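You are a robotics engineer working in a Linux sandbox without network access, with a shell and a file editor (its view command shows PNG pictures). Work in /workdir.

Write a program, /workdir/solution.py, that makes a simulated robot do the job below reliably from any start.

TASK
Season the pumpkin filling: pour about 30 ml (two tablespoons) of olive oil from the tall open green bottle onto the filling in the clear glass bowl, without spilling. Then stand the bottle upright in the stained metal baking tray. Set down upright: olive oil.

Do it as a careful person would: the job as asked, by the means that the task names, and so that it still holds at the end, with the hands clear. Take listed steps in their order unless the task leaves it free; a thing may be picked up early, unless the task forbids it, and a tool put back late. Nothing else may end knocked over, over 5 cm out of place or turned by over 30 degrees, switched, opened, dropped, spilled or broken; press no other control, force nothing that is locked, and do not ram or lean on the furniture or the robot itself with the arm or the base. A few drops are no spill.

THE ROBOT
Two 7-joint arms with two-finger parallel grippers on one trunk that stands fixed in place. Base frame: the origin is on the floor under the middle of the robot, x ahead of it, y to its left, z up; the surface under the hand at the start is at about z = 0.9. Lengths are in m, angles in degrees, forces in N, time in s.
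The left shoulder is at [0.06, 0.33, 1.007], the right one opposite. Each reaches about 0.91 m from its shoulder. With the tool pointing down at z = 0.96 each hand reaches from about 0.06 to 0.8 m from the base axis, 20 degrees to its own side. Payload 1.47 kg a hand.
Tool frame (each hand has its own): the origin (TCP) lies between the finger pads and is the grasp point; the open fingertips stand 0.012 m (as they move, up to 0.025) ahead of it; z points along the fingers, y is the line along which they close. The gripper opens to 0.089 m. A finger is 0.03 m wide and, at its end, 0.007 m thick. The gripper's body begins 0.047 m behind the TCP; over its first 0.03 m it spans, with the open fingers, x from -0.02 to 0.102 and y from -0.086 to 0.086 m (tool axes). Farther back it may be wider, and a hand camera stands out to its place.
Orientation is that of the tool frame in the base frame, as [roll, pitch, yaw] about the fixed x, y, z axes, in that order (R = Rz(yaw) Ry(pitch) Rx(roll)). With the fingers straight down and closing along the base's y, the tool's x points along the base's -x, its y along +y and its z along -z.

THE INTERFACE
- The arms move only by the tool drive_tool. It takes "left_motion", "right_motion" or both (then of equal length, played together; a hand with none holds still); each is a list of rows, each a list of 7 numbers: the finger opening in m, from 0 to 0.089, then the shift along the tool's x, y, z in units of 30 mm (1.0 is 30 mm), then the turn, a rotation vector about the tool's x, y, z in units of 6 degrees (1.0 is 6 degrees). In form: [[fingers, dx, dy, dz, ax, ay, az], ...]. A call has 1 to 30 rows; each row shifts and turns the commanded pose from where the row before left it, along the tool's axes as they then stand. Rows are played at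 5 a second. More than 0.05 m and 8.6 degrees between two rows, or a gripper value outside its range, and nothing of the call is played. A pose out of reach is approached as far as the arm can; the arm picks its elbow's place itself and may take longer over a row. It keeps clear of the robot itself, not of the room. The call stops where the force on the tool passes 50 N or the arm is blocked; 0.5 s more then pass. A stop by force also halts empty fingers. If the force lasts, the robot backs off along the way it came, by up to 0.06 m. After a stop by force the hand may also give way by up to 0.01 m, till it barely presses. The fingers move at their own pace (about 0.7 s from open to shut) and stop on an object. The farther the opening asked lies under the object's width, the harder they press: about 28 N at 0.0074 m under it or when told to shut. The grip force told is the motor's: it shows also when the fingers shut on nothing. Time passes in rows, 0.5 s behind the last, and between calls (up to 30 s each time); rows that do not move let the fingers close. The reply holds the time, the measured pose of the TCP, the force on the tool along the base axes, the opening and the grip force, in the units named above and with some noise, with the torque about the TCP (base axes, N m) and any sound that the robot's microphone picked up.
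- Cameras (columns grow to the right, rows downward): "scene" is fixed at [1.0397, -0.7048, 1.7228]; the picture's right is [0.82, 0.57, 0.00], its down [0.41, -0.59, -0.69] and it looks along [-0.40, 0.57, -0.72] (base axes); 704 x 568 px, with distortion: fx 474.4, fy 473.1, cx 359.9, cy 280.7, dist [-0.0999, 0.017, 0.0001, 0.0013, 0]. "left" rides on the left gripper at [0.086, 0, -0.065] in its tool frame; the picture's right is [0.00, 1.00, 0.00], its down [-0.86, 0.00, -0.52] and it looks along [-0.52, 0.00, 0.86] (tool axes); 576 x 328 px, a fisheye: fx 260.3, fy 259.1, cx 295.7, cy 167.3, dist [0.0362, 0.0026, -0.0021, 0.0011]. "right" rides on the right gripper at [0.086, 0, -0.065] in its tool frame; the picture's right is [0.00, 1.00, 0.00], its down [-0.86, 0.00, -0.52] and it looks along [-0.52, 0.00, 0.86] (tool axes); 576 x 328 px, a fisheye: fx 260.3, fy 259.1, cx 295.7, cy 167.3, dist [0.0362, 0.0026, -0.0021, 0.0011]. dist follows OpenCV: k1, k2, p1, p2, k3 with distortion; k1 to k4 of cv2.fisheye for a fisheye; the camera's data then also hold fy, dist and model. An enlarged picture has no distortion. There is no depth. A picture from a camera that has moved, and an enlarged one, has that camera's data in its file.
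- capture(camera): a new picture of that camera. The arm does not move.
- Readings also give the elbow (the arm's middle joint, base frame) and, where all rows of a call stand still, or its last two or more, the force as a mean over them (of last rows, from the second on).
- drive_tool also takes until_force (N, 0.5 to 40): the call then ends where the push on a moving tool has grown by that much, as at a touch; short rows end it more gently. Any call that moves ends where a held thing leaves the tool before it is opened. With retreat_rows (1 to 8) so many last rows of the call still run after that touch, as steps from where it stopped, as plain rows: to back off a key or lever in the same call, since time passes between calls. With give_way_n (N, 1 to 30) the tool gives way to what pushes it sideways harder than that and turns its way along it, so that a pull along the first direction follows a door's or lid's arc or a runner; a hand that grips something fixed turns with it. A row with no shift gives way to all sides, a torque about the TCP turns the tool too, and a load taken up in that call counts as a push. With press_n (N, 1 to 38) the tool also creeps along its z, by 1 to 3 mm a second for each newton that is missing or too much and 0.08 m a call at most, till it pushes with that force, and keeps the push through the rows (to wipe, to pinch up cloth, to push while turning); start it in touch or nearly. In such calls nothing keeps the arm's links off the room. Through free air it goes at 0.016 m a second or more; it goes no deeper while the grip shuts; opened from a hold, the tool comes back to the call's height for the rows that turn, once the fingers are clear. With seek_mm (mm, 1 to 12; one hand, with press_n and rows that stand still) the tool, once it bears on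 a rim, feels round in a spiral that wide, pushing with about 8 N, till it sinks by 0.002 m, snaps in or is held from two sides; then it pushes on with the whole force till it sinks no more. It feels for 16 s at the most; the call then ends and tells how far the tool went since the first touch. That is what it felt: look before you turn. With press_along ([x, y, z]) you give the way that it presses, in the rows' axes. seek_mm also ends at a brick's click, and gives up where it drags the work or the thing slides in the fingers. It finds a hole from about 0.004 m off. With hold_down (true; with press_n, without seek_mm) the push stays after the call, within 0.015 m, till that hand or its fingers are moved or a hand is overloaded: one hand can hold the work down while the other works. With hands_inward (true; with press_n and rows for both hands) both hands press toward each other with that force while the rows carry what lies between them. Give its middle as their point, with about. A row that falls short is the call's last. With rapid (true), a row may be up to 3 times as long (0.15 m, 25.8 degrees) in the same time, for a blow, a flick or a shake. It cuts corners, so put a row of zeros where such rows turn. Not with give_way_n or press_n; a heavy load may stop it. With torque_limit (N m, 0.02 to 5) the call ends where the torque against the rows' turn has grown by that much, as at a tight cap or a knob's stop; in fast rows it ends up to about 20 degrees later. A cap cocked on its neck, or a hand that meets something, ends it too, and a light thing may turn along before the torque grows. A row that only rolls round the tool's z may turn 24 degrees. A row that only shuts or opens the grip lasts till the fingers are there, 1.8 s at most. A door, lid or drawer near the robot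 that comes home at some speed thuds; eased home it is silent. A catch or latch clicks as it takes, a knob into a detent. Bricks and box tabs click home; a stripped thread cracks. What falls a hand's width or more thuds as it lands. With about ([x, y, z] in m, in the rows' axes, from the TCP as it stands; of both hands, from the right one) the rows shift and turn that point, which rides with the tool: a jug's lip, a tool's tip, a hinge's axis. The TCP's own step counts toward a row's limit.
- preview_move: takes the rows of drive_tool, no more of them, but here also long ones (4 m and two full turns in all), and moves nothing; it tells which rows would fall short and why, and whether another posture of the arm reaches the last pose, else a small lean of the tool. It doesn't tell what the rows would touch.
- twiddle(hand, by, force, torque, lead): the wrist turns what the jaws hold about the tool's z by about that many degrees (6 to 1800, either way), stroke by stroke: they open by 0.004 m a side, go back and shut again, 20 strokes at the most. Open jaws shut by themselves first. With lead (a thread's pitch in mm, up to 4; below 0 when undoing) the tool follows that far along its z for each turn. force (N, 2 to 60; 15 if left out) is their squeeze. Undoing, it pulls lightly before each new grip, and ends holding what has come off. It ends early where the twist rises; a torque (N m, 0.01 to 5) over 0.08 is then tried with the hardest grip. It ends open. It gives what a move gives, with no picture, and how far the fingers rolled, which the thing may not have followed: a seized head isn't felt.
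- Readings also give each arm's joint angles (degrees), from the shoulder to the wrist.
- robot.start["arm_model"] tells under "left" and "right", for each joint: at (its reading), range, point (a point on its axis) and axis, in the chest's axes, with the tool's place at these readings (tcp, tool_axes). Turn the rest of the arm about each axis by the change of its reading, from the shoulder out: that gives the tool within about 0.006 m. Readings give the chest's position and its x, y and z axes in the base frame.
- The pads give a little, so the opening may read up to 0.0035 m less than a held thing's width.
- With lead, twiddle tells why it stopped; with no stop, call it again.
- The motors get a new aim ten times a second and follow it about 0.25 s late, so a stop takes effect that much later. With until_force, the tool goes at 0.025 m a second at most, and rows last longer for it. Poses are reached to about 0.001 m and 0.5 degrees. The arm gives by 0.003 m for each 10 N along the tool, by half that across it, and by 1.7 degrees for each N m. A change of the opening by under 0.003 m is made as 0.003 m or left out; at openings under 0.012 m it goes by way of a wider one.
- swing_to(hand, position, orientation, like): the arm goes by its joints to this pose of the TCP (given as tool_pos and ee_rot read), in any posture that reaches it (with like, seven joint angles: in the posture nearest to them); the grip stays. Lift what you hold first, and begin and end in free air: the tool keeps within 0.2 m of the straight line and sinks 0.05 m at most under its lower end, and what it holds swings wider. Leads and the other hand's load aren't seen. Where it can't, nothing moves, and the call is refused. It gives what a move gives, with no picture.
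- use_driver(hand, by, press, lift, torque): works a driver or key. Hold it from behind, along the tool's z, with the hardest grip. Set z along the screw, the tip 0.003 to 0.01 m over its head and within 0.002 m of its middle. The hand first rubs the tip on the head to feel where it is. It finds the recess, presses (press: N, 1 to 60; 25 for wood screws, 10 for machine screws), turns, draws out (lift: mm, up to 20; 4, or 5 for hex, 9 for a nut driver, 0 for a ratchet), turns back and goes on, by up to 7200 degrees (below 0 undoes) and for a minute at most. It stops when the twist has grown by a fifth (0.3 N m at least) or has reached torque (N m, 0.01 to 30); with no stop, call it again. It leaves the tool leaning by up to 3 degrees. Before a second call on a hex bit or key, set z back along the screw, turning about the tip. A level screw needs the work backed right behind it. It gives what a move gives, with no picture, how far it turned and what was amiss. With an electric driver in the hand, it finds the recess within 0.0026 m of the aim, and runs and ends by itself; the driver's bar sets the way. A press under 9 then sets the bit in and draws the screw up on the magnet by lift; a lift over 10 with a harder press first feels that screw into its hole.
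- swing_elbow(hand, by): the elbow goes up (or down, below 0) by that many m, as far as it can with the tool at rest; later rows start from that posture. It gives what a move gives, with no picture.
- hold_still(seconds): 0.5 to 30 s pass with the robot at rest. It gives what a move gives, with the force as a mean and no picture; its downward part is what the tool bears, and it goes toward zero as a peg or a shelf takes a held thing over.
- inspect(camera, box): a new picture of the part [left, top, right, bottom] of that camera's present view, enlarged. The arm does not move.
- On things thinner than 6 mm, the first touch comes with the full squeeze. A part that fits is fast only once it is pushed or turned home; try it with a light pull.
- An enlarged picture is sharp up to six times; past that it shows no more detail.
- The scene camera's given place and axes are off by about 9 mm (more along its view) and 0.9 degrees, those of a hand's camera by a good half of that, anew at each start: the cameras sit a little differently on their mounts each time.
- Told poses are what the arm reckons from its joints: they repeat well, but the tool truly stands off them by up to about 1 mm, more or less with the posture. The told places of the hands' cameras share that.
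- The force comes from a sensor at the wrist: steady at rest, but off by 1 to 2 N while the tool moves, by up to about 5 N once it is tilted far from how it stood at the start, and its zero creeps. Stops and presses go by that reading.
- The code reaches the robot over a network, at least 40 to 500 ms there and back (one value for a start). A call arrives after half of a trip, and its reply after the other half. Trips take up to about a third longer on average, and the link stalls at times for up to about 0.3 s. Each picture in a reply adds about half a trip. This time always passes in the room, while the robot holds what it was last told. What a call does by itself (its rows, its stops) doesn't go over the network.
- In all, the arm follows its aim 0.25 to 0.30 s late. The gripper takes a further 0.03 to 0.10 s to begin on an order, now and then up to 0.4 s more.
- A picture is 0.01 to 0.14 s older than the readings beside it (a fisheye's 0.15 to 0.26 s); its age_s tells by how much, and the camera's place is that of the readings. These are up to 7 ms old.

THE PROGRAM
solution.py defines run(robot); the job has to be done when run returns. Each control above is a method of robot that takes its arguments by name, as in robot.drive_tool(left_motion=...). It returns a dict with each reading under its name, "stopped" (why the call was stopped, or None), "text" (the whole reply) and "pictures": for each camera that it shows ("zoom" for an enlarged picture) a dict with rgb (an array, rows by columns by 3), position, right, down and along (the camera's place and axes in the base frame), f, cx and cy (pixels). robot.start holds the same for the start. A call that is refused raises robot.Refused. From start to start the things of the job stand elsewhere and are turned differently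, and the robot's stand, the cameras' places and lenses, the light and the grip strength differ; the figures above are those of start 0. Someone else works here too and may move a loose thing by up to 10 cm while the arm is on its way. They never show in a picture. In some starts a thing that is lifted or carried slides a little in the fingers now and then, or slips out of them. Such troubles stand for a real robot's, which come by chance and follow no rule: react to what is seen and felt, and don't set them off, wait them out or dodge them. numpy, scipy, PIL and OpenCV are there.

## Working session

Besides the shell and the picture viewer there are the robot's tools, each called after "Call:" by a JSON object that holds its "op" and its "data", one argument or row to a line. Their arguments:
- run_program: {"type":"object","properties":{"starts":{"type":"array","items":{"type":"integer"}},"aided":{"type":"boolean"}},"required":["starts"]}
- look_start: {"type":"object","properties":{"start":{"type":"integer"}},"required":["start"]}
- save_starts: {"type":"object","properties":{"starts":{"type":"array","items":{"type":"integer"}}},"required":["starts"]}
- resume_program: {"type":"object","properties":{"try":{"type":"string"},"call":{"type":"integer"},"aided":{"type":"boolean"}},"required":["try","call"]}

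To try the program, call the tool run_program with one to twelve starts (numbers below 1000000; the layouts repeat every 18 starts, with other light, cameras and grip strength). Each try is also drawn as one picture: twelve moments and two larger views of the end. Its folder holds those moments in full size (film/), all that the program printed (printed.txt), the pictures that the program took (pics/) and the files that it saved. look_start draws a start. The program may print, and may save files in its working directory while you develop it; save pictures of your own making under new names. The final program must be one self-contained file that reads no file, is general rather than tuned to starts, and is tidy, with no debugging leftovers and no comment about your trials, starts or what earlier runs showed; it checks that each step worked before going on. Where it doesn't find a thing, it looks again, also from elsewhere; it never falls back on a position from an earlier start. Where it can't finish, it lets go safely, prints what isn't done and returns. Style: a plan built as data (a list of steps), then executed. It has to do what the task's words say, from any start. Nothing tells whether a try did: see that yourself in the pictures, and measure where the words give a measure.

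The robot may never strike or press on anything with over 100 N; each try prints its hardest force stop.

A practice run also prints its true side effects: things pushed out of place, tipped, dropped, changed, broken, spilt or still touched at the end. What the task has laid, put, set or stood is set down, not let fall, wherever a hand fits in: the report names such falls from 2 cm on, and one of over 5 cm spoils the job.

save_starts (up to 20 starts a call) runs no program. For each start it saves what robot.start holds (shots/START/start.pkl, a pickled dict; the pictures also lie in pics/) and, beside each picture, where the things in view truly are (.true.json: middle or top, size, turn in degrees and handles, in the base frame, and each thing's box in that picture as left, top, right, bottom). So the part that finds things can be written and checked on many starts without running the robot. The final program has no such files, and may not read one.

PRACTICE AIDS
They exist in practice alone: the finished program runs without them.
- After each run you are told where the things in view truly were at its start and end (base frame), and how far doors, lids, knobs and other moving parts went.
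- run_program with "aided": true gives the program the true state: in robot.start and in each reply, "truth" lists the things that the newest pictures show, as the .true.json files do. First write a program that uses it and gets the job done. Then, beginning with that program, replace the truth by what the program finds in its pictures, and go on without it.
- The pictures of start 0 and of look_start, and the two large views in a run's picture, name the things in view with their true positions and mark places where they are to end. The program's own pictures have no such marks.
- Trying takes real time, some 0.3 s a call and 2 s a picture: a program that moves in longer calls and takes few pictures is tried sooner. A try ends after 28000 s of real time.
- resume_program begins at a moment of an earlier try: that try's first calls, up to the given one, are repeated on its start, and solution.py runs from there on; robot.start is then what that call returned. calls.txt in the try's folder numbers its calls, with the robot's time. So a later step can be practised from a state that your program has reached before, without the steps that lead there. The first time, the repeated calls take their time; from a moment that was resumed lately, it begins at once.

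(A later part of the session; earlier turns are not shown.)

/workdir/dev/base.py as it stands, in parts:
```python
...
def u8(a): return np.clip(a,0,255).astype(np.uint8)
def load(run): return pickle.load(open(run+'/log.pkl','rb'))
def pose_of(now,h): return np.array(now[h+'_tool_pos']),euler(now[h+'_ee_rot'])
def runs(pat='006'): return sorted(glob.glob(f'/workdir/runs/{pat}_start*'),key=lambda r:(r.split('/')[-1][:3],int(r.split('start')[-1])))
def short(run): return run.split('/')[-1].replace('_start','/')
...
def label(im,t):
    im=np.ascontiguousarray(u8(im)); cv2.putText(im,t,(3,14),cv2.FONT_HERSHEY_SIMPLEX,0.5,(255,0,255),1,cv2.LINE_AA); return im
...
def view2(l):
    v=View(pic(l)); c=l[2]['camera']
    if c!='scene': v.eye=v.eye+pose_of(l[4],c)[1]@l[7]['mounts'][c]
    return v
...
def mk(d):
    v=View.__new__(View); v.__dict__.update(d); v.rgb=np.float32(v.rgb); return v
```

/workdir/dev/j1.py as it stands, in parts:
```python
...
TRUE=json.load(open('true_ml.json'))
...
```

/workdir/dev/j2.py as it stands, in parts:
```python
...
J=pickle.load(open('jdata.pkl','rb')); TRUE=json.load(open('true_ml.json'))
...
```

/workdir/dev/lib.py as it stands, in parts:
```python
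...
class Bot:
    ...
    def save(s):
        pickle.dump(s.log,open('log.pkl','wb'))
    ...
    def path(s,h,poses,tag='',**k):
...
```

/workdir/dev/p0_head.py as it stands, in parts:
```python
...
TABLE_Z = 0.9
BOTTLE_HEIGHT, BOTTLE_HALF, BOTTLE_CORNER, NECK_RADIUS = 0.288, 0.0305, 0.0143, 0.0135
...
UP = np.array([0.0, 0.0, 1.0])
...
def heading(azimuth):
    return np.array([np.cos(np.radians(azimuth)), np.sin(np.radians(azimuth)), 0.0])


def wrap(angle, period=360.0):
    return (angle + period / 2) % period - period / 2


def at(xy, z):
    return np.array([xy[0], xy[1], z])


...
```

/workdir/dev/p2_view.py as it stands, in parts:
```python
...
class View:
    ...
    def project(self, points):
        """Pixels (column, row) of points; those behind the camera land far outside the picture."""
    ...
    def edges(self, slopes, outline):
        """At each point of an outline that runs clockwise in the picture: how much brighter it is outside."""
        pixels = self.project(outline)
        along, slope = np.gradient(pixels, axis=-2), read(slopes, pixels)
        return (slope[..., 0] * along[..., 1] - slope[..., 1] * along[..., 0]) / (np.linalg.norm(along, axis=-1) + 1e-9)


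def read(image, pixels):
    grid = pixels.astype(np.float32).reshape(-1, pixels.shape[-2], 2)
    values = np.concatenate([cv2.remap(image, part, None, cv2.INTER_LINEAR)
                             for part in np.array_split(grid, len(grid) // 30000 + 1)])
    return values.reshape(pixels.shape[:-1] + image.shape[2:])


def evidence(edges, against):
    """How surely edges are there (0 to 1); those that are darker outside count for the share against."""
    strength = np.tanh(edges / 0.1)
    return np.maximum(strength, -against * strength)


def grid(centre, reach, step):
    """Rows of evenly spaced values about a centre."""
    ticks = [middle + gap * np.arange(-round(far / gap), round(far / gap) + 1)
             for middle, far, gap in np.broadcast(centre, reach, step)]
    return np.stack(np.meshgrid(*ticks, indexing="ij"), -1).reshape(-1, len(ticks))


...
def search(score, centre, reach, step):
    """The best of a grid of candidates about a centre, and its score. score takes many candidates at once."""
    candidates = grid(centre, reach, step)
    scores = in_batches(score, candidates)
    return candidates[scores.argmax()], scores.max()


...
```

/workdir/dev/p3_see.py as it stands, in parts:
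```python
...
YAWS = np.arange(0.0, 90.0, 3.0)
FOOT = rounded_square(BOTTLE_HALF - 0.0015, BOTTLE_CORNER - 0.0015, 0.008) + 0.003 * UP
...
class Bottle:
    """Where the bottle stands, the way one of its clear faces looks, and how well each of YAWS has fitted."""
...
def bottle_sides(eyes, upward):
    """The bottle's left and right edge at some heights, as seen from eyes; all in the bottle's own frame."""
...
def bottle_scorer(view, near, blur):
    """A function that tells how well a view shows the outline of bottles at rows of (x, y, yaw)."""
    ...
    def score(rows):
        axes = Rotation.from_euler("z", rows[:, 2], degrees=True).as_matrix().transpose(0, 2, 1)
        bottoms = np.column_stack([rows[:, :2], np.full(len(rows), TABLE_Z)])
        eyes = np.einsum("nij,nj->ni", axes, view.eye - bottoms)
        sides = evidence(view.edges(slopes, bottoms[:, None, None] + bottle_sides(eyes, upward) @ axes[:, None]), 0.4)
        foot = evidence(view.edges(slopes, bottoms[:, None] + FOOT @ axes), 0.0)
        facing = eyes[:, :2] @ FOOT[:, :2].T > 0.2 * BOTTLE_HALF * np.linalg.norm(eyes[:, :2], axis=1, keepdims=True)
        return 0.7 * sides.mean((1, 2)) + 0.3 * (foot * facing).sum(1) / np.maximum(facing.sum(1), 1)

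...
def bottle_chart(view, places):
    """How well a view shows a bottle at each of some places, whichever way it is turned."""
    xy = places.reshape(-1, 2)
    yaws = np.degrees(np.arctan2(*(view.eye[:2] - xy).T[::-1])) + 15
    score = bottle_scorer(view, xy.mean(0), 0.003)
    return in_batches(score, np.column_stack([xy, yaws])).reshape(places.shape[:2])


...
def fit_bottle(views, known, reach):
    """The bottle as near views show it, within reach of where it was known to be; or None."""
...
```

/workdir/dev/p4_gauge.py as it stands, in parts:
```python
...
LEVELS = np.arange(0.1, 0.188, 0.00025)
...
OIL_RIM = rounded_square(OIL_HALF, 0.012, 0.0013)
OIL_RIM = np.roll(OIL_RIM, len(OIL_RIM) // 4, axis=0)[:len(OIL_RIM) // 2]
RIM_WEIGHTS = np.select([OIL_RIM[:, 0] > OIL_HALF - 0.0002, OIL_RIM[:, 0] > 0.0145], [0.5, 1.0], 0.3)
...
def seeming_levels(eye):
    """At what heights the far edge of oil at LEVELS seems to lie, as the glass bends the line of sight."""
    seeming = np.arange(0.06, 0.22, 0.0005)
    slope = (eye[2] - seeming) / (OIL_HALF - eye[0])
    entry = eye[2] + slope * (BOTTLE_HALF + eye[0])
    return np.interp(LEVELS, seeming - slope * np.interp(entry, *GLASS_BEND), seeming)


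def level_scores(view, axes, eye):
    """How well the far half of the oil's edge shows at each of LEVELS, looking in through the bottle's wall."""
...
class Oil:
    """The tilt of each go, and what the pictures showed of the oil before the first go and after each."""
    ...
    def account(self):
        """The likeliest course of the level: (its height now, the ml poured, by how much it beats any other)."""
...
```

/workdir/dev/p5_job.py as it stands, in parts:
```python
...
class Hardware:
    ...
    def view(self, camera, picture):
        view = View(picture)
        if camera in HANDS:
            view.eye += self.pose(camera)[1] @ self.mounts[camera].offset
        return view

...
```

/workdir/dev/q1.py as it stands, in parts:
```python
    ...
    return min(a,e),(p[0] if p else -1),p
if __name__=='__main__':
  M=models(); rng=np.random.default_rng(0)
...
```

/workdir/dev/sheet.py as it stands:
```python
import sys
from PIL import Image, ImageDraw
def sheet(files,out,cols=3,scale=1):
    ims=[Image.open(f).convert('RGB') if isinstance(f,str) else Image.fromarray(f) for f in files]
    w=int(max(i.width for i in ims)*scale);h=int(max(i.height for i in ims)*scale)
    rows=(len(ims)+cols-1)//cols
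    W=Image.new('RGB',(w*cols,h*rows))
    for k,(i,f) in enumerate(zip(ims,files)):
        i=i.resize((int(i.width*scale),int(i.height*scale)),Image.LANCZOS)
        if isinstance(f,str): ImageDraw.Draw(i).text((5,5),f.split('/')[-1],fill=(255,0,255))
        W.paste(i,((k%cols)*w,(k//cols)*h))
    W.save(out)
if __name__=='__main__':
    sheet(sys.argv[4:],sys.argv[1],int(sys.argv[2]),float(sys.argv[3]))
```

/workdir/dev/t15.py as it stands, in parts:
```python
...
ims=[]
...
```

```bash
cd /workdir/dev; cat ../runs/016_start333/printed.txt | head -40; cat > m1.py <<'E'
exec(open('base.py').read())
run='/workdir/runs/016_start333'
L=load(run); ims=[]
for i,l in enumerate(L):
    if l[0]=='capture' and l[1] and l[1][0]=='line_up':
        t=l[5]['olive oil bottle']; c=np.array(t.get('centre',t.get('top'))); v=view2(l)
        kn=Bottle(np.array(l[7]['bottle'][0]),l[7]['bottle'][1])
        b=fit_bottle([v],kn,0.12)
        print(i,l[6],'truth',c,t.get('turn'),'known',np.round(kn.xy,4),round(kn.yaw,1),'fit',b and (np.round(b.xy,4),b.yaw), 'mount',np.round(l[7]['mounts'][l[6]],4))
        im=u8(v.rgb).copy()
        for xy,col in ((c[:2],(0,255,0)),(kn.xy,(255,0,0)),(b.xy if b else c[:2],(0,0,255))):
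            for z in (0.9,1.0,1.1,1.188):
                p=v.project(at(xy,z)); cv2.circle(im,tuple(int(x) for x in p),2,col,-1)
        ims.append(label(im,str(i)))
print(t)
Image.fromarray(np.vstack([np.hstack(ims[k:k+2]) for k in range(0,min(len(ims)//2*2,6),2)])).save('/tmp/m1.png')
E
python m1.py
```

```text
Could not line up with the bottle: the bottle is no longer where it was.
Could not line up with the bottle: the bottle is no longer where it was.
Could not line up with the bottle: the bottle is no longer where it was.
Could not line up with the bottle: the bottle is no longer where it was.
L 135.8 m 0.86 n 5 held 126
L 128.5 m 0.62 n 1 held 126
Tipped to 88.8 degrees: 21 ml poured so far.
L 124.8 m 0.64 n 1 held 126
Tipped to 88.3 degrees: 32 ml poured so far.
Done: about 32 ml poured, and the bottle stands in the tray.
t 205.7 left
12 right truth [ 0.472 -0.309  1.044] None known [ 0.468  -0.3105] 78.0 fit None mount [ 0.0018  0.0028 -0.0006]
26 left truth [ 0.472 -0.309  1.044] None known [ 0.4665 -0.3105] 78.0 fit None mount [-0.0098 -0.0038  0.0076]
38 left truth [ 0.472 -0.309  1.044] None known [ 0.468 -0.311] 78.0 fit None mount [-0.0096 -0.0032  0.0076]
50 left truth [ 0.472 -0.309  1.044] None known [ 0.4675 -0.312 ] 78.0 fit None mount [-0.0086 -0.0034  0.0078]
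62 left truth [ 0.472 -0.309  1.044] None known [ 0.467 -0.311] 81.0 fit (array([ 0.469, -0.316]), np.float64(78.0)) mount [-0.0086 -0.0034  0.0078]
64 left truth [ 0.472 -0.309  1.044] None known [ 0.469 -0.316] 78.0 fit (array([ 0.468, -0.312]), np.float64(72.0)) mount [-0.0086 -0.0034  0.0078]
{'name': 'olive oil bottle', 'centre': [0.472, -0.309, 1.044], 'size': [0.062, 0.062, 0.288], 'yaw': -104.0, 'tilt': 0, 'foot_top_z': [0.9, 1.188]}
```

View /tmp/m1.png

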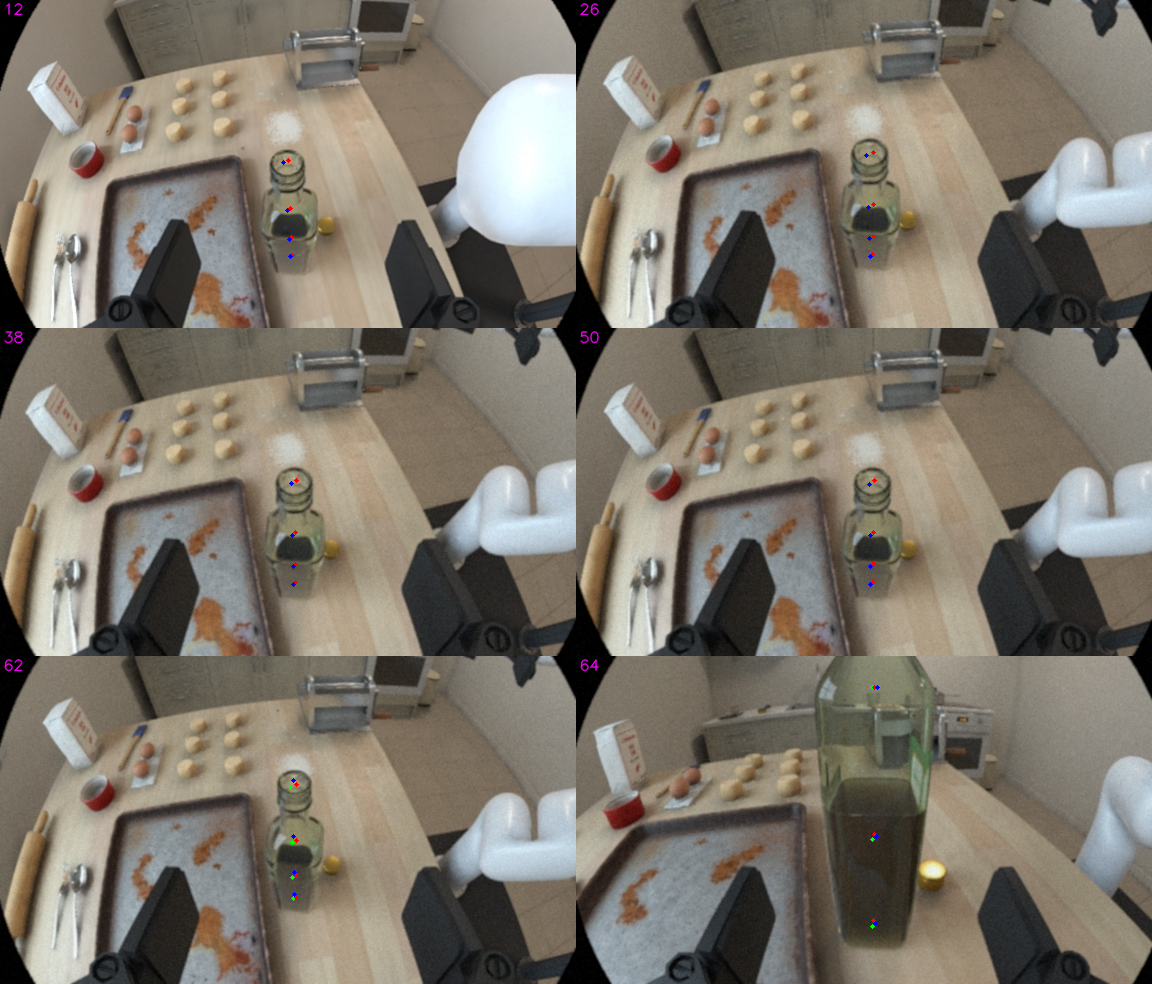

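```bash
cd /workdir/dev; nproc; cat > m2.py <<'E'
exec(open('base.py').read())
from multiprocessing import Pool
def one(view,xy,reach):
    offsets = grid(np.zeros(2), reach, 0.004)
    chart = bottle_chart(view, xy + offsets[None])[0] + 0.05 * (np.linalg.norm(offsets, axis=1) < 0.02)
    rough = xy + offsets[chart.argmax()]
    rough, _ = search(bottle_scorer(view, rough, 0.0015), [*rough, 0.0], (0.01, 0.01, 40), (0.002, 0.002, 10))
    score = bottle_scorer(view, rough[:2], 0.0007)
    f=[search(score, [*rough[:2], yaw], (0.004, 0.004, 0), 0.001) for yaw in YAWS[::2]]
    k=np.argmax([s for _,s in f]); return f[k][0],f[k][1],chart.max()
def work(run):
    if not os.path.exists(run+'/log.pkl'): return []
    L=load(run); out=[]
    for i,l in enumerate(L):
        if l[0]=='capture' and l[1] and l[1][0]=='line_up' and 'olive oil bottle' in l[5] and l[4][l[6]+'_tool_pos'][2]>1.15 and len(l)>7 and 'mounts' in l[7]:
            t=l[5]['olive oil bottle']; c=np.array(t['centre']); v=view2(l)
            xy=np.array(l[7]['bottle'][0]); p,s,ch=one(v,xy,0.12)
            R=pose_of(l[4],l[6])[1]; fs=[]
            for d in (R[:,1],-R[:,1]):
                fs.append(one(v,xy+0.075*d[:2],0.025)[1])
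            out.append((short(run),i,np.round(1000*(p[:2]-c[:2]),0),round(s,2),round(ch,2),np.round(fs,2)))
    return out
with Pool(4) as P:
    for o in P.imap(work,runs('01[0-246]')):
        for x in o: print(*x)
E
time python m2.py
```

```text
2
010/52 9 [-0.  0.] 0.59 0.67 [0.22 0.34]
010/53 11 [1. 1.] 0.67 0.75 [0.16 0.14]
010/54 12 [2. 2.] 0.67 0.83 [0.17 0.1 ]
010/55 12 [4. 2.] 0.66 0.79 [0.15 0.12]
010/56 9 [1. 3.] 0.7 0.84 [0.11 0.16]
010/57 9 [ 4. -1.] 0.74 0.82 [0.13 0.15]
010/59 9 [-2.  4.] 0.74 0.82 [0.16 0.12]
010/60 11 [-0. -3.] 0.67 0.8 [0.2  0.11]
010/61 9 [-4.  2.] 0.5 0.68 [0.16 0.19]
010/62 10 [1. 1.] 0.66 0.82 [0.31 0.11]
010/63 9 [-1. -0.] 0.52 0.72 [0.25 0.19]
010/64 9 [2. 5.] 0.7 0.82 [0.23 0.1 ]
011/100 10 [1. 2.] 0.69 0.85 [0.25 0.1 ]
011/101 9 [1. 3.] 0.63 0.72 [0.14 0.4 ]
011/102 10 [-1.  2.] 0.67 0.84 [0.11 0.1 ]
011/103 12 [-0. -2.] 0.73 0.86 [0.15 0.22]
011/104 10 [ 1. -1.] 0.71 0.87 [0.14 0.12]
011/105 9 [3. 3.] 0.68 0.71 [0.12 0.21]
011/106 9 [-1.  1.] 0.66 0.71 [0.21 0.34]
011/107 11 [ 3. -0.] 0.66 0.75 [0.18 0.18]
011/108 11 [4. 3.] 0.76 0.89 [0.14 0.19]
011/109 11 [4. 0.] 0.7 0.8 [0.14 0.13]
011/110 9 [1. 1.] 0.64 0.82 [0.11 0.12]
011/111 10 [-0. -1.] 0.73 0.85 [0.11 0.13]
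012/112 10 [2. 2.] 0.67 0.71 [0.25 0.66]
012/112 20 [3. 3.] 0.74 0.88 [0.29 0.21]
012/113 10 [-2.  2.] 0.67 0.7 [0.3  0.12]
012/113 20 [-1.  2.] 0.67 0.78 [0.18 0.11]
012/114 10 [-1. -2.] 0.8 0.79 [0.25 0.27]
012/114 21 [-0. -1.] 0.63 0.78 [0.22 0.12]
012/115 10 [-9. -3.] 0.44 0.5 [0.08 0.43]
012/115 21 [0. 1.] 0.61 0.7 [0.15 0.24]
012/116 10 [15. 21.] 0.58 0.71 [0.46 0.07]
012/116 21 [1. 4.] 0.64 0.84 [0.31 0.11]
012/117 10 [  2. -44.] 0.45 0.61 [0.04 0.45]
012/117 21 [0. 7.] 0.49 0.66 [0.24 0.15]
014/122 11 [2. 2.] 0.72 0.85 [0.16 0.22]
014/122 45 [-2.  2.] 0.66 0.76 [0.22 0.24]
014/122 100 [1. 2.] 0.68 0.84 [0.12 0.18]
014/123 9 [-2.  1.] 0.59 0.74 [0.14 0.18]
014/123 43 [2. 1.] 0.59 0.8 [0.09 0.09]
014/123 113 [-1.  1.] 0.62 0.74 [0.13 0.21]
014/129 9 [ 1. -1.] 0.74 0.81 [0.14 0.15]
014/129 41 [-2. -2.] 0.65 0.69 [0.23 0.26]
014/129 103 [3. 1.] 0.73 0.84 [0.16 0.13]
014/135 18 [0. 6.] 0.47 0.64 [0.27 0.15]
014/135 51 [ 2. -5.] 0.48 0.63 [0.1  0.21]
014/135 136 [1. 5.] 0.45 0.62 [0.25 0.16]
016/144 11 [-1.  2.] 0.61 0.73 [0.14 0.2 ]
016/145 9 [1. 5.] 0.7 0.83 [0.18 0.2 ]
016/147 11 [2. 3.] 0.61 0.69 [0.22 0.22]
016/148 12 [ 5. -1.] 0.65 0.7 [0.27 0.23]
016/150 12 [2. 4.] 0.51 0.63 [0.14 0.26]
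016/151 9 [-1. -2.] 0.58 0.64 [0.24 0.24]
016/152 10 [6. 1.] 0.61 0.72 [0.22 0.24]
016/154 11 [ 4. -0.] 0.7 0.77 [0.17 0.17]
016/157 10 [0. 3.] 0.71 0.83 [0.09 0.14]
016/161 8 [1. 3.] 0.71 0.81 [0.12 0.13]
016/303 11 [-3.  3.] 0.66 0.73 [0.14 0.22]
016/333 12 [69. 44.] 0.32 0.49 [0.12 0.3 ]
016/333 26 [60. 44.] 0.31 0.46 [0.11 0.27]
016/333 38 [60. 44.] 0.32 0.47 [0.12 0.26]
016/333 50 [61. 41.] 0.31 0.46 [0.12 0.28]
016/333 62 [-4. -8.] 0.41 0.45 [0.11 0.24]
real	0m13.065s
user	0m21.351s
sys	0m2.457s
```

```bash
cd /workdir/dev; cat > m3.py <<'E'
exec(open('base.py').read())
H=[]
for run in runs('01[0-246]'):
    if not os.path.exists(run+'/log.pkl'): continue
    L=load(run)
    for i,l in enumerate(L):
        if l[0] in('capture','inspect') and l[1] and l[1][0] in('line_up','look_over_table','check_result') and 'olive oil bottle' in l[5] and 'mounts' in l[7] and (l[0]=='inspect' or l[1][0]!='look_over_table') and l[2]['camera']!='scene':
            if l[1][0]=='check_result' and l[2]['camera']!=l[6]: continue
            kind='zoom' if l[0]=='inspect' else 'end' if l[1][0]=='check_result' else 'hover' if l[4][l[6]+'_tool_pos'][2]>1.15 else 'near'
            t=l[5]['olive oil bottle']; v=view2(l); v.rgb=u8(v.rgb)
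            H.append(dict(run=short(run),i=i,kind=kind,v=v.__dict__,c=np.array(t['centre']),yaw=t['yaw'],pose=pose_of(l[4],l[2]['camera']),known=l[7]['bottle']))
pickle.dump(H,open('hviews.pkl','wb'))
ims=[]
for h in H:
    if h['kind']=='hover' and h['i']<20:
        v=mk(h['v']); p=v.project(at(h['c'],1.1)).astype(int)
        im=np.pad(u8(v.rgb),((100,100),(100,100),(0,0)))[p[1]+100-80:p[1]+100+80,p[0]+100-45:p[0]+100+45]
        ims.append(label(cv2.resize(im,None,fx=1.5,fy=1.5),h['run']))
print(len(H),len(ims))
ims=ims[:48]; ims+=[0*ims[0]]*(48-len(ims))
Image.fromarray(np.vstack([np.hstack(ims[k:k+12]) for k in range(0,48,12)])).save('/tmp/m1.png')
E
python m3.py
```

```text
324 46
```

View /tmp/m1.png

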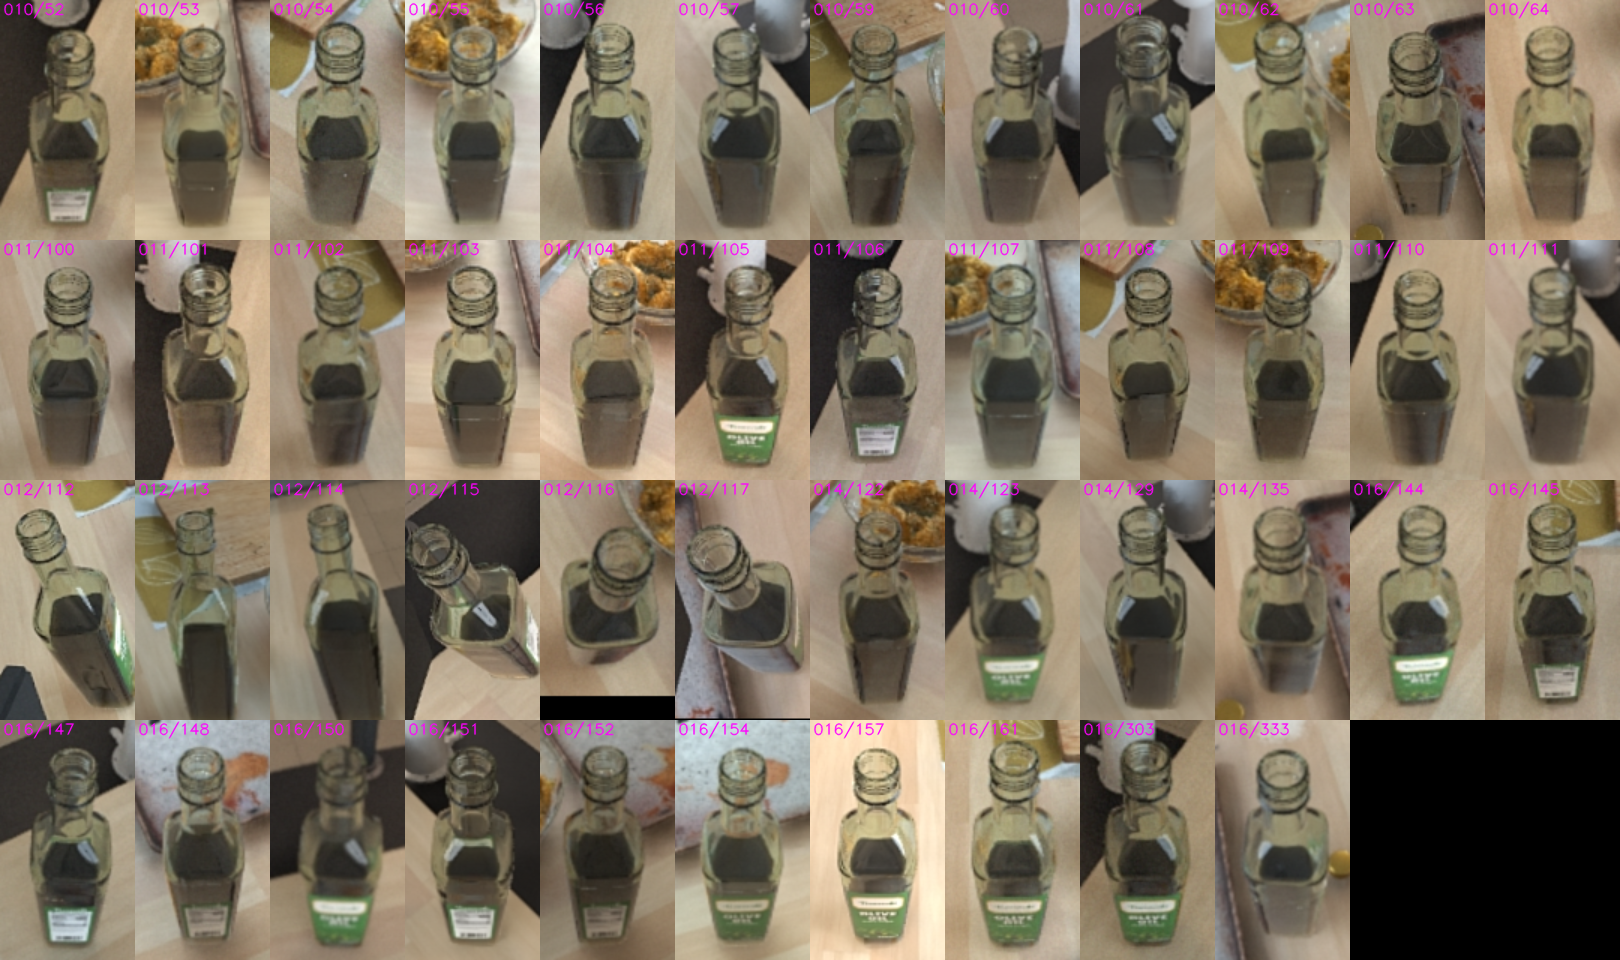

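```bash
cd /workdir/dev; cat > m4.py <<'E'
exec(open('base.py').read())
from multiprocessing import Pool
H=pickle.load(open('hviews.pkl','rb'))
old=bottle_scorer
def make(wm,wf,px,R=0.015,Z=0.287):
    MOUTH=np.array([R*heading(a)+Z*UP for a in range(0,-360,-15)])
    def bottle_scorer(view, near, blur):
        slopes = view.slopes(max(0.9, blur * view.focal[0] / np.linalg.norm(at(near, TABLE_Z + 0.1) - view.eye)))
        upward = np.arange(0.01, 0.28, max(0.006, 4 * blur))
        def score(rows):
            axes = Rotation.from_euler("z", rows[:, 2], degrees=True).as_matrix().transpose(0, 2, 1)
            bottoms = np.column_stack([rows[:, :2], np.full(len(rows), TABLE_Z)])
            eyes = np.einsum("nij,nj->ni", axes, view.eye - bottoms)
            o=bottoms[:, None, None] + bottle_sides(eyes, upward) @ axes[:, None]
            sides = evidence(view.edges(slopes, o), 0.4)
            w=1/np.linalg.norm(o-view.eye,axis=-1)**px
            foot = evidence(view.edges(slopes, bottoms[:, None] + FOOT @ axes), 0.0)
            facing = eyes[:, :2] @ FOOT[:, :2].T > 0.2 * BOTTLE_HALF * np.linalg.norm(eyes[:, :2], axis=1, keepdims=True)
            mouth = evidence(view.edges(slopes, bottoms[:, None] + MOUTH), 0.0)
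            far=(view.eye-bottoms)[:,:2]@MOUTH[:,:2].T<0
            above=view.eye[2]>TABLE_Z+0.33
            m=wm*above
            return (1-m)*((1-wf)*(sides*w).sum((1, 2))/w.sum((1,2)) + wf * (foot * facing).sum(1) / np.maximum(facing.sum(1), 1))+m*(mouth*far).sum(1)/far.sum(1)
        return score
    return bottle_scorer
def one(view,xy,reach,avoid=None):
    offsets = grid(np.zeros(2), reach, 0.004)
    chart = bottle_chart(view, xy + offsets[None])[0] + 0.05 * (np.linalg.norm(offsets, axis=1) < 0.02)
    out=[]
    for mask in (np.linalg.norm(xy+offsets-avoid,axis=1)<0.02,np.linalg.norm(xy+offsets-avoid,axis=1)>0.04):
        if not mask.any(): out.append((np.zeros(3),0,0)); continue
        ch=np.where(mask,chart,-1); rough = xy + offsets[ch.argmax()]
        rough, _ = search(bottle_scorer(view, rough, 0.0015), [*rough, 0.0], (0.01, 0.01, 40), (0.002, 0.002, 10))
        score = bottle_scorer(view, rough[:2], 0.0007)
        f=[search(score, [*rough[:2], yaw], (0.004, 0.004, 0), 0.001) for yaw in YAWS[::2]]
        k=np.argmax([s for _,s in f]); out.append((f[k][0],f[k][1],ch.max()))
    return out
def work(a):
    global bottle_scorer
    par,k=a; bottle_scorer=make(*par); h=H[k]
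    (p,s,c),(p2,s2,c2)=one(mk(h['v']),h['c'][:2],0.12,h['c'][:2])
    return [1000*np.linalg.norm(p[:2]-h['c'][:2]),wrap(p[2]-h['yaw'],90),s,c,s2,c2]
if __name__=='__main__':
  K=[k for k,h in enumerate(H) if h['kind']==sys.argv[1] and not(h['run'][:3]=='012' and h['i']<15)]
  with Pool(2) as P:
    for par in eval(sys.argv[2]):
        E=np.array(P.map(work,[(par,k) for k in K])); g=E[:,3]-E[:,5]
        print(par,len(K),'err mean/max',np.round([E[:,0].mean(),E[:,0].max()],1),'yaw rms',np.round(np.sqrt((E[:,1]**2).mean()),1),'score low',np.round(np.sort(E[:,2])[:7],2),'mean',E[:,2].mean().round(2),'false top',np.round(np.sort(E[:,4])[-4:],2),'chart margin low',np.round(np.sort(g)[:7],2),flush=True)
E
time python m4.py hover "[(0,0.3,0),(0,0.3,1),(0,0.2,2),(0.15,0.2,1),(0.2,0.15,1),(0.2,0.15,2),(0.2,0.15,1,0.0142),(0.2,0.15,1,0.0158)]"
```

```text
(0, 0.3, 0) 58 err mean/max [3.3 9.1] yaw rms 6.7 score low [0.35 0.35 0.36 0.38 0.41 0.45 0.47] mean 0.62 false top [0.52 0.52 0.56 0.57] chart margin low [-0.08 -0.06 -0.05 -0.04  0.05  0.06  0.06]
(0, 0.3, 1) 58 err mean/max [3.1 8.9] yaw rms 6.3 score low [0.36 0.36 0.36 0.37 0.42 0.46 0.47] mean 0.61 false top [0.5  0.5  0.5  0.55] chart margin low [-0.07 -0.02 -0.01  0.    0.05  0.06  0.07]
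(0, 0.2, 2) 58 err mean/max [3.4 8.9] yaw rms 5.9 score low [0.37 0.37 0.37 0.38 0.42 0.45 0.46] mean 0.6 false top [0.48 0.49 0.5  0.51] chart margin low [-0.03  0.01  0.03  0.04  0.06  0.06  0.09]
(0.15, 0.2, 1) 58 err mean/max [ 2.4 11. ] yaw rms 7.5 score low [0.39 0.39 0.4  0.4  0.41 0.41 0.45] mean 0.57 false top [0.44 0.44 0.44 0.5 ] chart margin low [-0.05 -0.01  0.05  0.06  0.07  0.07  0.08]
(0.2, 0.15, 1) 58 err mean/max [ 2.6 21. ] yaw rms 8.0 score low [0.4  0.42 0.42 0.42 0.43 0.43 0.45] mean 0.57 false top [0.43 0.43 0.43 0.52] chart margin low [-0.04 -0.03  0.07  0.07  0.08  0.08  0.08]
(0.2, 0.15, 2) 58 err mean/max [ 2.3 11. ] yaw rms 7.7 score low [0.4  0.43 0.43 0.43 0.43 0.44 0.44] mean 0.56 false top [0.41 0.41 0.43 0.51] chart margin low [-0.04  0.01  0.06  0.06  0.07  0.08  0.08]
(0.2, 0.15, 1, 0.0142) 58 err mean/max [ 2.5 12. ] yaw rms 6.9 score low [0.43 0.43 0.43 0.43 0.44 0.45 0.45] mean 0.59 false top [0.42 0.43 0.43 0.53] chart margin low [-0.03 -0.01  0.07  0.07  0.08  0.08  0.09]
(0.2, 0.15, 1, 0.0158) 58 err mean/max [ 3.  21.5] yaw rms 8.1 score low [0.39 0.4  0.4  0.4  0.4  0.4  0.42] mean 0.55 false top [0.42 0.43 0.43 0.51] chart margin low [-0.05 -0.03  0.06  0.07  0.07  0.08  0.08]
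real	0m59.785s
user	1m43.484s
sys	0m4.291s
```

```bash
cd /workdir/dev; sed -i "s/g=E\[:,3\]-E\[:,5\]/g=E[:,3]-E[:,5]; f=E[:,2]-E[:,4]/; s/'chart margin low',np.round(np.sort(g)\[:7\],2)/'chart margin low',[(H[K[k]]['run'],round(float(g[k]),2)) for k in np.argsort(g)[:5]],'fine',[(H[K[k]]['run'],round(float(f[k]),2)) for k in np.argsort(f)[:5]]/" m4.py; time python m4.py hover "[(0,0.3,0),(0.15,0.2,2,0.0142),(0.15,0.2,2,0.0136),(0.15,0.2,2,0.0142,0.285),(0.15,0.2,2,0.0142,0.289),(0.1,0.25,2,0.0142)]";  python m4.py zoom "[(0,0.3,0),(0.15,0.2,2,0.0142),(0.15,0.3,2,0.0142)]"
```

```text
(0, 0.3, 0) 58 err mean/max [3.3 9.1] yaw rms 6.7 score low [0.35 0.35 0.36 0.38 0.41 0.45 0.47] mean 0.62 false top [0.52 0.52 0.56 0.57] chart margin low [('016/333', -0.08), ('016/333', -0.06), ('016/333', -0.05), ('016/333', -0.04), ('016/333', 0.05)] fine [('016/333', 0.03), ('016/333', 0.03), ('016/150', 0.04), ('016/333', 0.05), ('016/152', 0.06)]
(0.15, 0.2, 2, 0.0142) 58 err mean/max [ 2.5 12. ] yaw rms 6.5 score low [0.41 0.42 0.42 0.43 0.43 0.43 0.44] mean 0.58 false top [0.42 0.43 0.45 0.51] chart margin low [('016/151', -0.01), ('016/333', 0.02), ('010/52', 0.05), ('016/150', 0.06), ('016/147', 0.07)] fine [('012/115', -0.02), ('016/150', 0.05), ('016/151', 0.08), ('016/147', 0.08), ('010/55', 0.13)]
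(0.15, 0.2, 2, 0.0136) 58 err mean/max [ 2.7 12. ] yaw rms 6.5 score low [0.42 0.43 0.43 0.43 0.44 0.44 0.44] mean 0.59 false top [0.42 0.43 0.44 0.52] chart margin low [('016/151', -0.0), ('016/333', 0.02), ('010/52', 0.04), ('016/150', 0.06), ('012/115', 0.07)] fine [('012/115', -0.03), ('016/150', 0.04), ('016/147', 0.08), ('016/151', 0.1), ('010/55', 0.12)]
(0.15, 0.2, 2, 0.0142, 0.285) 58 err mean/max [2.7 8.9] yaw rms 6.6 score low [0.42 0.42 0.43 0.44 0.44 0.44 0.44] mean 0.6 false top [0.42 0.43 0.44 0.52] chart margin low [('016/151', 0.01), ('016/333', 0.02), ('010/52', 0.05), ('012/115', 0.06), ('016/150', 0.06)] fine [('012/115', -0.03), ('016/150', 0.03), ('016/147', 0.09), ('016/151', 0.1), ('010/55', 0.13)]
(0.15, 0.2, 2, 0.0142, 0.289) 58 err mean/max [2.3 9. ] yaw rms 6.9 score low [0.4  0.41 0.41 0.42 0.42 0.43 0.44] mean 0.56 false top [0.42 0.43 0.44 0.48] chart margin low [('016/333', -0.01), ('016/151', -0.01), ('016/150', 0.05), ('016/147', 0.07), ('010/52', 0.07)] fine [('012/115', 0.01), ('016/151', 0.05), ('016/150', 0.05), ('016/147', 0.07), ('014/135', 0.11)]
(0.1, 0.25, 2, 0.0142) 58 err mean/max [2.5 7.1] yaw rms 6.3 score low [0.39 0.4  0.4  0.41 0.43 0.45 0.45] mean 0.59 false top [0.44 0.46 0.46 0.49] chart margin low [('016/333', -0.0), ('016/151', 0.02), ('010/52', 0.04), ('016/150', 0.06), ('016/147', 0.07)] fine [('012/115', 0.02), ('016/150', 0.04), ('016/147', 0.08), ('016/151', 0.09), ('016/333', 0.14)]
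(0, 0.3, 0) 130 err mean/max [ 5.3 16. ] yaw rms 4.6 score low [0.39 0.44 0.44 0.44 0.46 0.46 0.47] mean 0.64 false top [0.56 0.56 0.56 0.57] chart margin low [('012/113', 0.12), ('012/116', 0.14), ('016/333', 0.17), ('016/333', 0.17), ('014/135', 0.17)] fine [('014/135', 0.04), ('012/113', 0.05), ('012/114', 0.07), ('012/114', 0.07), ('012/116', 0.07)]
(0.15, 0.2, 2, 0.0142) 130 err mean/max [ 5.4 14.8] yaw rms 4.1 score low [0.43 0.44 0.44 0.44 0.44 0.44 0.44] mean 0.58 false top [0.48 0.48 0.49 0.49] chart margin low [('012/116', 0.01), ('012/117', 0.08), ('012/112', 0.09), ('012/113', 0.09), ('010/64', 0.11)] fine [('014/122', 0.0), ('014/122', 0.0), ('014/122', 0.01), ('012/113', 0.02), ('012/116', 0.04)]
(0.15, 0.3, 2, 0.0142) 130 err mean/max [ 5.1 15.7] yaw rms 4.5 score low [0.43 0.43 0.43 0.44 0.44 0.44 0.44] mean 0.58 false top [0.46 0.46 0.47 0.47] chart margin low [('012/116', 0.07), ('012/113', 0.11), ('012/117', 0.14), ('012/112', 0.14), ('012/114', 0.16)] fine [('012/113', 0.04), ('012/114', 0.06), ('012/116', 0.09), ('010/63', 0.09), ('011/104', 0.1)]
real	0m45.307s
user	1m18.139s
sys	0m3.157s
```

```bash
cd /workdir/dev; python - <<'E'
import json
T=json.load(open('true_ml.json'))
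T.update({f'016/{k}':v for k,v in {333:34,303:36,144:34,145:30,147:33,148:27,150:33,151:30,152:33,154:30,157:33,161:31}.items()})
json.dump(T,open('true_ml.json','w'))
E
python j1.py; cat > m5.py <<'E'
exec(open('j2.py').read().split("if __name__")[0])
def stages2(seq,fn):
    S=[[]]; T=[]
    for k,d in enumerate(seq):
        if 'tilt' in d: T.append(d['tilt']); S.append([])
        elif d['c']>=0.38 and d['tag'][-1] not in('carry_to_tray','grip_bottle','set_down','release'): S[-1].append(fn(d['V'],d['ax'],d['eye'],d['label']))
    return S,T
def est(r,fn):
    S,T=stages2(J[r],fn); o=Oil(); o.tilts=T
    o.sightings=[S[0]]+[s[:1] if r<'011' else s for s in S[1:]]
    res=[]
    for n in range(len(T)+1):
        p=Oil(); p.tilts=T[:n]; p.sightings=o.sightings[:n+1]; res.append(p.account())
    return res,T
RS=[r for r in J if r in TRUE]
LAB=[r for r in RS if [d for d in J[r] if 'v' in d][-1]['label']]
if __name__=='__main__':
  for r in RS:
    res,T=est(r,lambda v,a,e,l:level_scores(v,a,e))
    print(r,'L' if r in LAB else ' ',[f'{1000*x[0]:.1f}/{x[2]:.2f}' for x in res],T,'est %.1f true %d err %+.1f'%(res[-1][1],TRUE[r],res[-1][1]-TRUE[r]),'held %.0f'%(1000*[d for d in J[r] if 'v' in d][-1]['held']))
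E
python m5.py
```

```text
60
009/39   ['169.8/0.94', '162.5/1.04'] [86.01] est 21.0 true 23 err -2.0 held 133
009/40   ['146.0/0.77', '139.8/0.58'] [87.39] est 17.4 true 15 err +2.4 held 149
009/41   ['147.5/0.86', '141.0/0.75'] [87.84] est 19.6 true 18 err +1.6 held 126
009/42   ['183.0/0.77', '174.0/0.54'] [85.04] est 26.1 true 25 err +1.1 held 125
009/43   ['182.0/0.72', '171.0/0.61'] [85.43] est 31.9 true 33 err -1.1 held 125
009/44   ['177.5/0.89', '169.5/0.90'] [85.46] est 23.2 true 23 err +0.2 held 142
009/46   ['145.0/0.78', '137.5/0.76'] [88.05] est 21.8 true 24 err -2.2 held 125
009/47 L ['166.8/0.60', '159.8/0.41'] [86.3] est 20.3 true 21 err -0.7 held 125
009/48   ['145.5/0.38', '137.0/0.57'] [88.05] est 24.7 true 25 err -0.3 held 124
009/49   ['168.0/0.49', '164.3/0.60'] [84.98] est 10.9 true 10 err +0.9 held 136
009/50   ['163.0/0.60', '156.5/0.44'] [86.47] est 18.9 true 23 err -4.1 held 142
009/51 L ['154.5/0.78', '145.8/0.36'] [87.63] est 25.4 true 25 err +0.4 held 125
010/52 L ['168.3/0.04', '157.3/0.50'] [86.7] est 31.9 true 28 err +3.9 held 140
010/53   ['137.0/0.57', '129.3/0.64'] [88.67] est 22.5 true 23 err -0.5 held 125
010/54   ['165.5/0.49', '163.8/0.59'] [85.15] est 5.1 true 5 err +0.1 held 125
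010/55   ['151.0/0.42', '143.3/0.28'] [87.36] est 22.5 true 24 err -1.5 held 136
010/56   ['172.0/0.74', '164.5/0.98'] [85.88] est 21.8 true 23 err -1.2 held 131
010/57   ['180.5/0.80', '172.3/0.80'] [85.23] est 23.9 true 27 err -3.1 held 134
010/59   ['155.0/0.78', '147.3/0.75'] [87.19] est 22.5 true 25 err -2.5 held 126
010/60   ['160.0/0.42', '154.8/0.26'] [86.41] est 15.2 true 17 err -1.8 held 135
010/61   ['159.3/0.99', '151.3/0.56'] [86.89] est 23.2 true 25 err -1.8 held 126
010/62   ['139.8/0.58', '131.0/0.60'] [88.5] est 25.4 true 25 err +0.4 held 125
010/63   ['154.3/0.59', '145.8/0.30'] [87.12] est 23.9 true 25 err -1.1 held 131
010/64   ['141.3/0.71', '134.3/0.73'] [88.39] est 20.3 true 19 err +1.3 held 125
011/100   ['162.0/0.50', '154.8/0.79', '152.5/0.70'] [86.5, 85.9] est 27.6 true 28 err -0.4 held 144
011/101   ['164.8/0.80', '158.3/1.15', '154.8/0.96'] [86.2, 85.9] est 29.0 true 29 err +0.0 held 134
011/102   ['148.8/0.56', '141.0/0.70', '139.3/0.74'] [87.6, 86.9] est 27.6 true 27 err +0.6 held 130
011/103   ['163.0/0.65', '157.0/0.73', '152.3/0.22'] [86.4, 86.0] est 31.2 true 30 err +1.2 held 146
011/104   ['159.3/0.85', '153.5/0.79', '149.8/0.70'] [86.7, 86.5] est 27.6 true 29 err -1.4 held 124
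011/105 L ['166.0/0.60', '159.0/0.94', '155.8/0.64'] [86.1, 85.7] est 29.7 true 33 err -3.3 held 125
011/106 L ['156.8/0.11', '151.3/0.49', '148.5/0.56', '147.5/0.43'] [86.9, 86.5, 85.6] est 29.0 true 31 err -2.0 held 124
011/107   ['167.0/0.39', '159.3/0.76', '157.3/0.78'] [86.1, 85.4] est 27.6 true 30 err -2.4 held 142
011/108   ['145.0/0.52', '139.5/0.50', '135.8/0.66', '135.0/0.62'] [87.9, 87.7, 86.6] est 29.0 true 28 err +1.0 held 125
011/109   ['155.5/0.41', '148.3/0.34', '145.8/0.57'] [87.0, 86.4] est 28.3 true 26 err +2.3 held 126
011/110   ['176.0/1.05', '169.0/1.21', '166.5/0.70'] [85.3, 84.8] est 27.6 true 27 err +0.6 held 148
011/111   ['179.8/0.83', '173.5/0.96', '170.5/1.02', '170.3/0.85'] [85.0, 84.7, 83.6] est 27.6 true 24 err +3.6 held 126
016/144 L ['152.0/0.96', '144.3/0.35', '141.5/0.61'] [87.4, 86.9] est 30.5 true 34 err -3.5 held 125
016/145 L ['173.3/0.99', '165.8/0.25', '163.0/0.51'] [85.7, 85.1] est 29.7 true 30 err -0.3 held 131
016/147 L ['159.0/0.15', '152.3/0.62', '148.5/0.61'] [86.8, 86.4] est 30.5 true 33 err -2.5 held 136
016/148 L ['184.3/0.21', '176.3/1.04', '174.0/0.83'] [84.8, 84.2] est 29.0 true 27 err +2.0 held 126
016/150 L ['155.3/0.71', '149.3/0.75', '144.8/0.36'] [87.2, 87.0] est 30.5 true 33 err -2.5 held 124
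016/151 L ['144.0/0.35', '136.8/0.52', '132.8/0.31'] [88.1, 87.6] est 32.6 true 30 err +2.6 held 124
016/152 L ['175.5/0.63', '168.3/1.20', '164.5/0.34'] [85.5, 85.0] est 31.9 true 33 err -1.1 held 150
016/154 L ['174.0/0.62', '165.8/0.96', '163.8/0.92'] [85.6, 84.8] est 29.7 true 30 err -0.3 held 124
016/157 L ['159.3/0.77', '151.3/1.16', '149.0/0.76'] [86.8, 86.1] est 29.7 true 33 err -3.3 held 132
016/161 L ['149.8/0.04', '138.5/0.51', '133.8/0.58'] [87.6, 88.0] est 29.0 true 31 err -2.0 held 126
016/303 L ['155.0/0.94', '148.3/0.54', '143.5/0.29'] [87.2, 86.8] est 33.4 true 36 err -2.6 held 125
016/333   ['135.8/0.86', '128.3/0.73', '124.8/0.64'] [88.8, 88.3] est 31.9 true 34 err -2.1 held 125
```

```bash
cd /workdir/dev; cat > m6.py <<'E'
exec(open('m5.py').read().split("if __name__")[0])
print(np.round(OIL_RIM[:,:2]*1000,1)[::4].tolist(),RIM_WEIGHTS[::4])
def make(wfar,ylim,band):
    W=np.where((OIL_RIM[:,0]>0.0145)&(np.abs(OIL_RIM[:,1])<ylim),wfar*RIM_WEIGHTS,RIM_WEIGHTS)
    def fn(view,axes,eye,label):
        outlines, slopes = OIL_RIM + seeming_levels(eye)[:, None, None] * UP - eye, view.slopes(0.9)
        ed = evidence(2*np.array([view.edges(slopes, view.eye + (outlines + [0, aside, 0]) @ axes) for aside in np.linspace(-0.0012, 0.0012, 7)]),0.6)
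        s=(ed@RIM_WEIGHTS).max(0)/RIM_WEIGHTS.sum()
        if label:
            s2=(ed@W).max(0)/W.sum()
            s=np.minimum(s,s2) if band else s2
        rise = LEVELS - LEVELS[:, None]
        just_above = np.where((rise > 0.0019) & (rise < 0.0054), s - np.median(s), 0).max(1)
        return s - 0.4 * just_above
    return fn
for par in ((1,0,0),(0,0.0215,0),(0,0.0215,1),(0.3,0.0215,0),(0,0.018,0),(0,0.018,1)):
    R=[est(r,make(*par))[0] for r in LAB]; E=np.array([x[-1][1]-TRUE[r] for x,r in zip(R,LAB)]); m=np.array([y[2] for x in R for y in x])
    print(par,np.round(E,1),'mean %.1f sd %.1f'%(E.mean(),E.std()),'margins',np.round(np.sort(m)[:8],2),m.mean().round(2))
    if par[:2]==(0,0.0215):
        for r,x in zip(LAB,R): print('    ',r,[f'{1000*y[0]:.1f}/{y[2]:.2f}' for y in x])
E
python m6.py
```

```text
Traceback (most recent call last):
  File "/workdir/dev/m6.py", line 1, in <module>
    exec(open('m5.py').read().split("if __name__")[0])
    ~~~~^^^^^^^^^^^^^^^^^^^^^^^^^^^^^^^^^^^^^^^^^^^^^^
  File "<string>", line 1
    exec(open('j2.py').read().split("
                                    ^
SyntaxError: unterminated string literal (detected at line 1)
```

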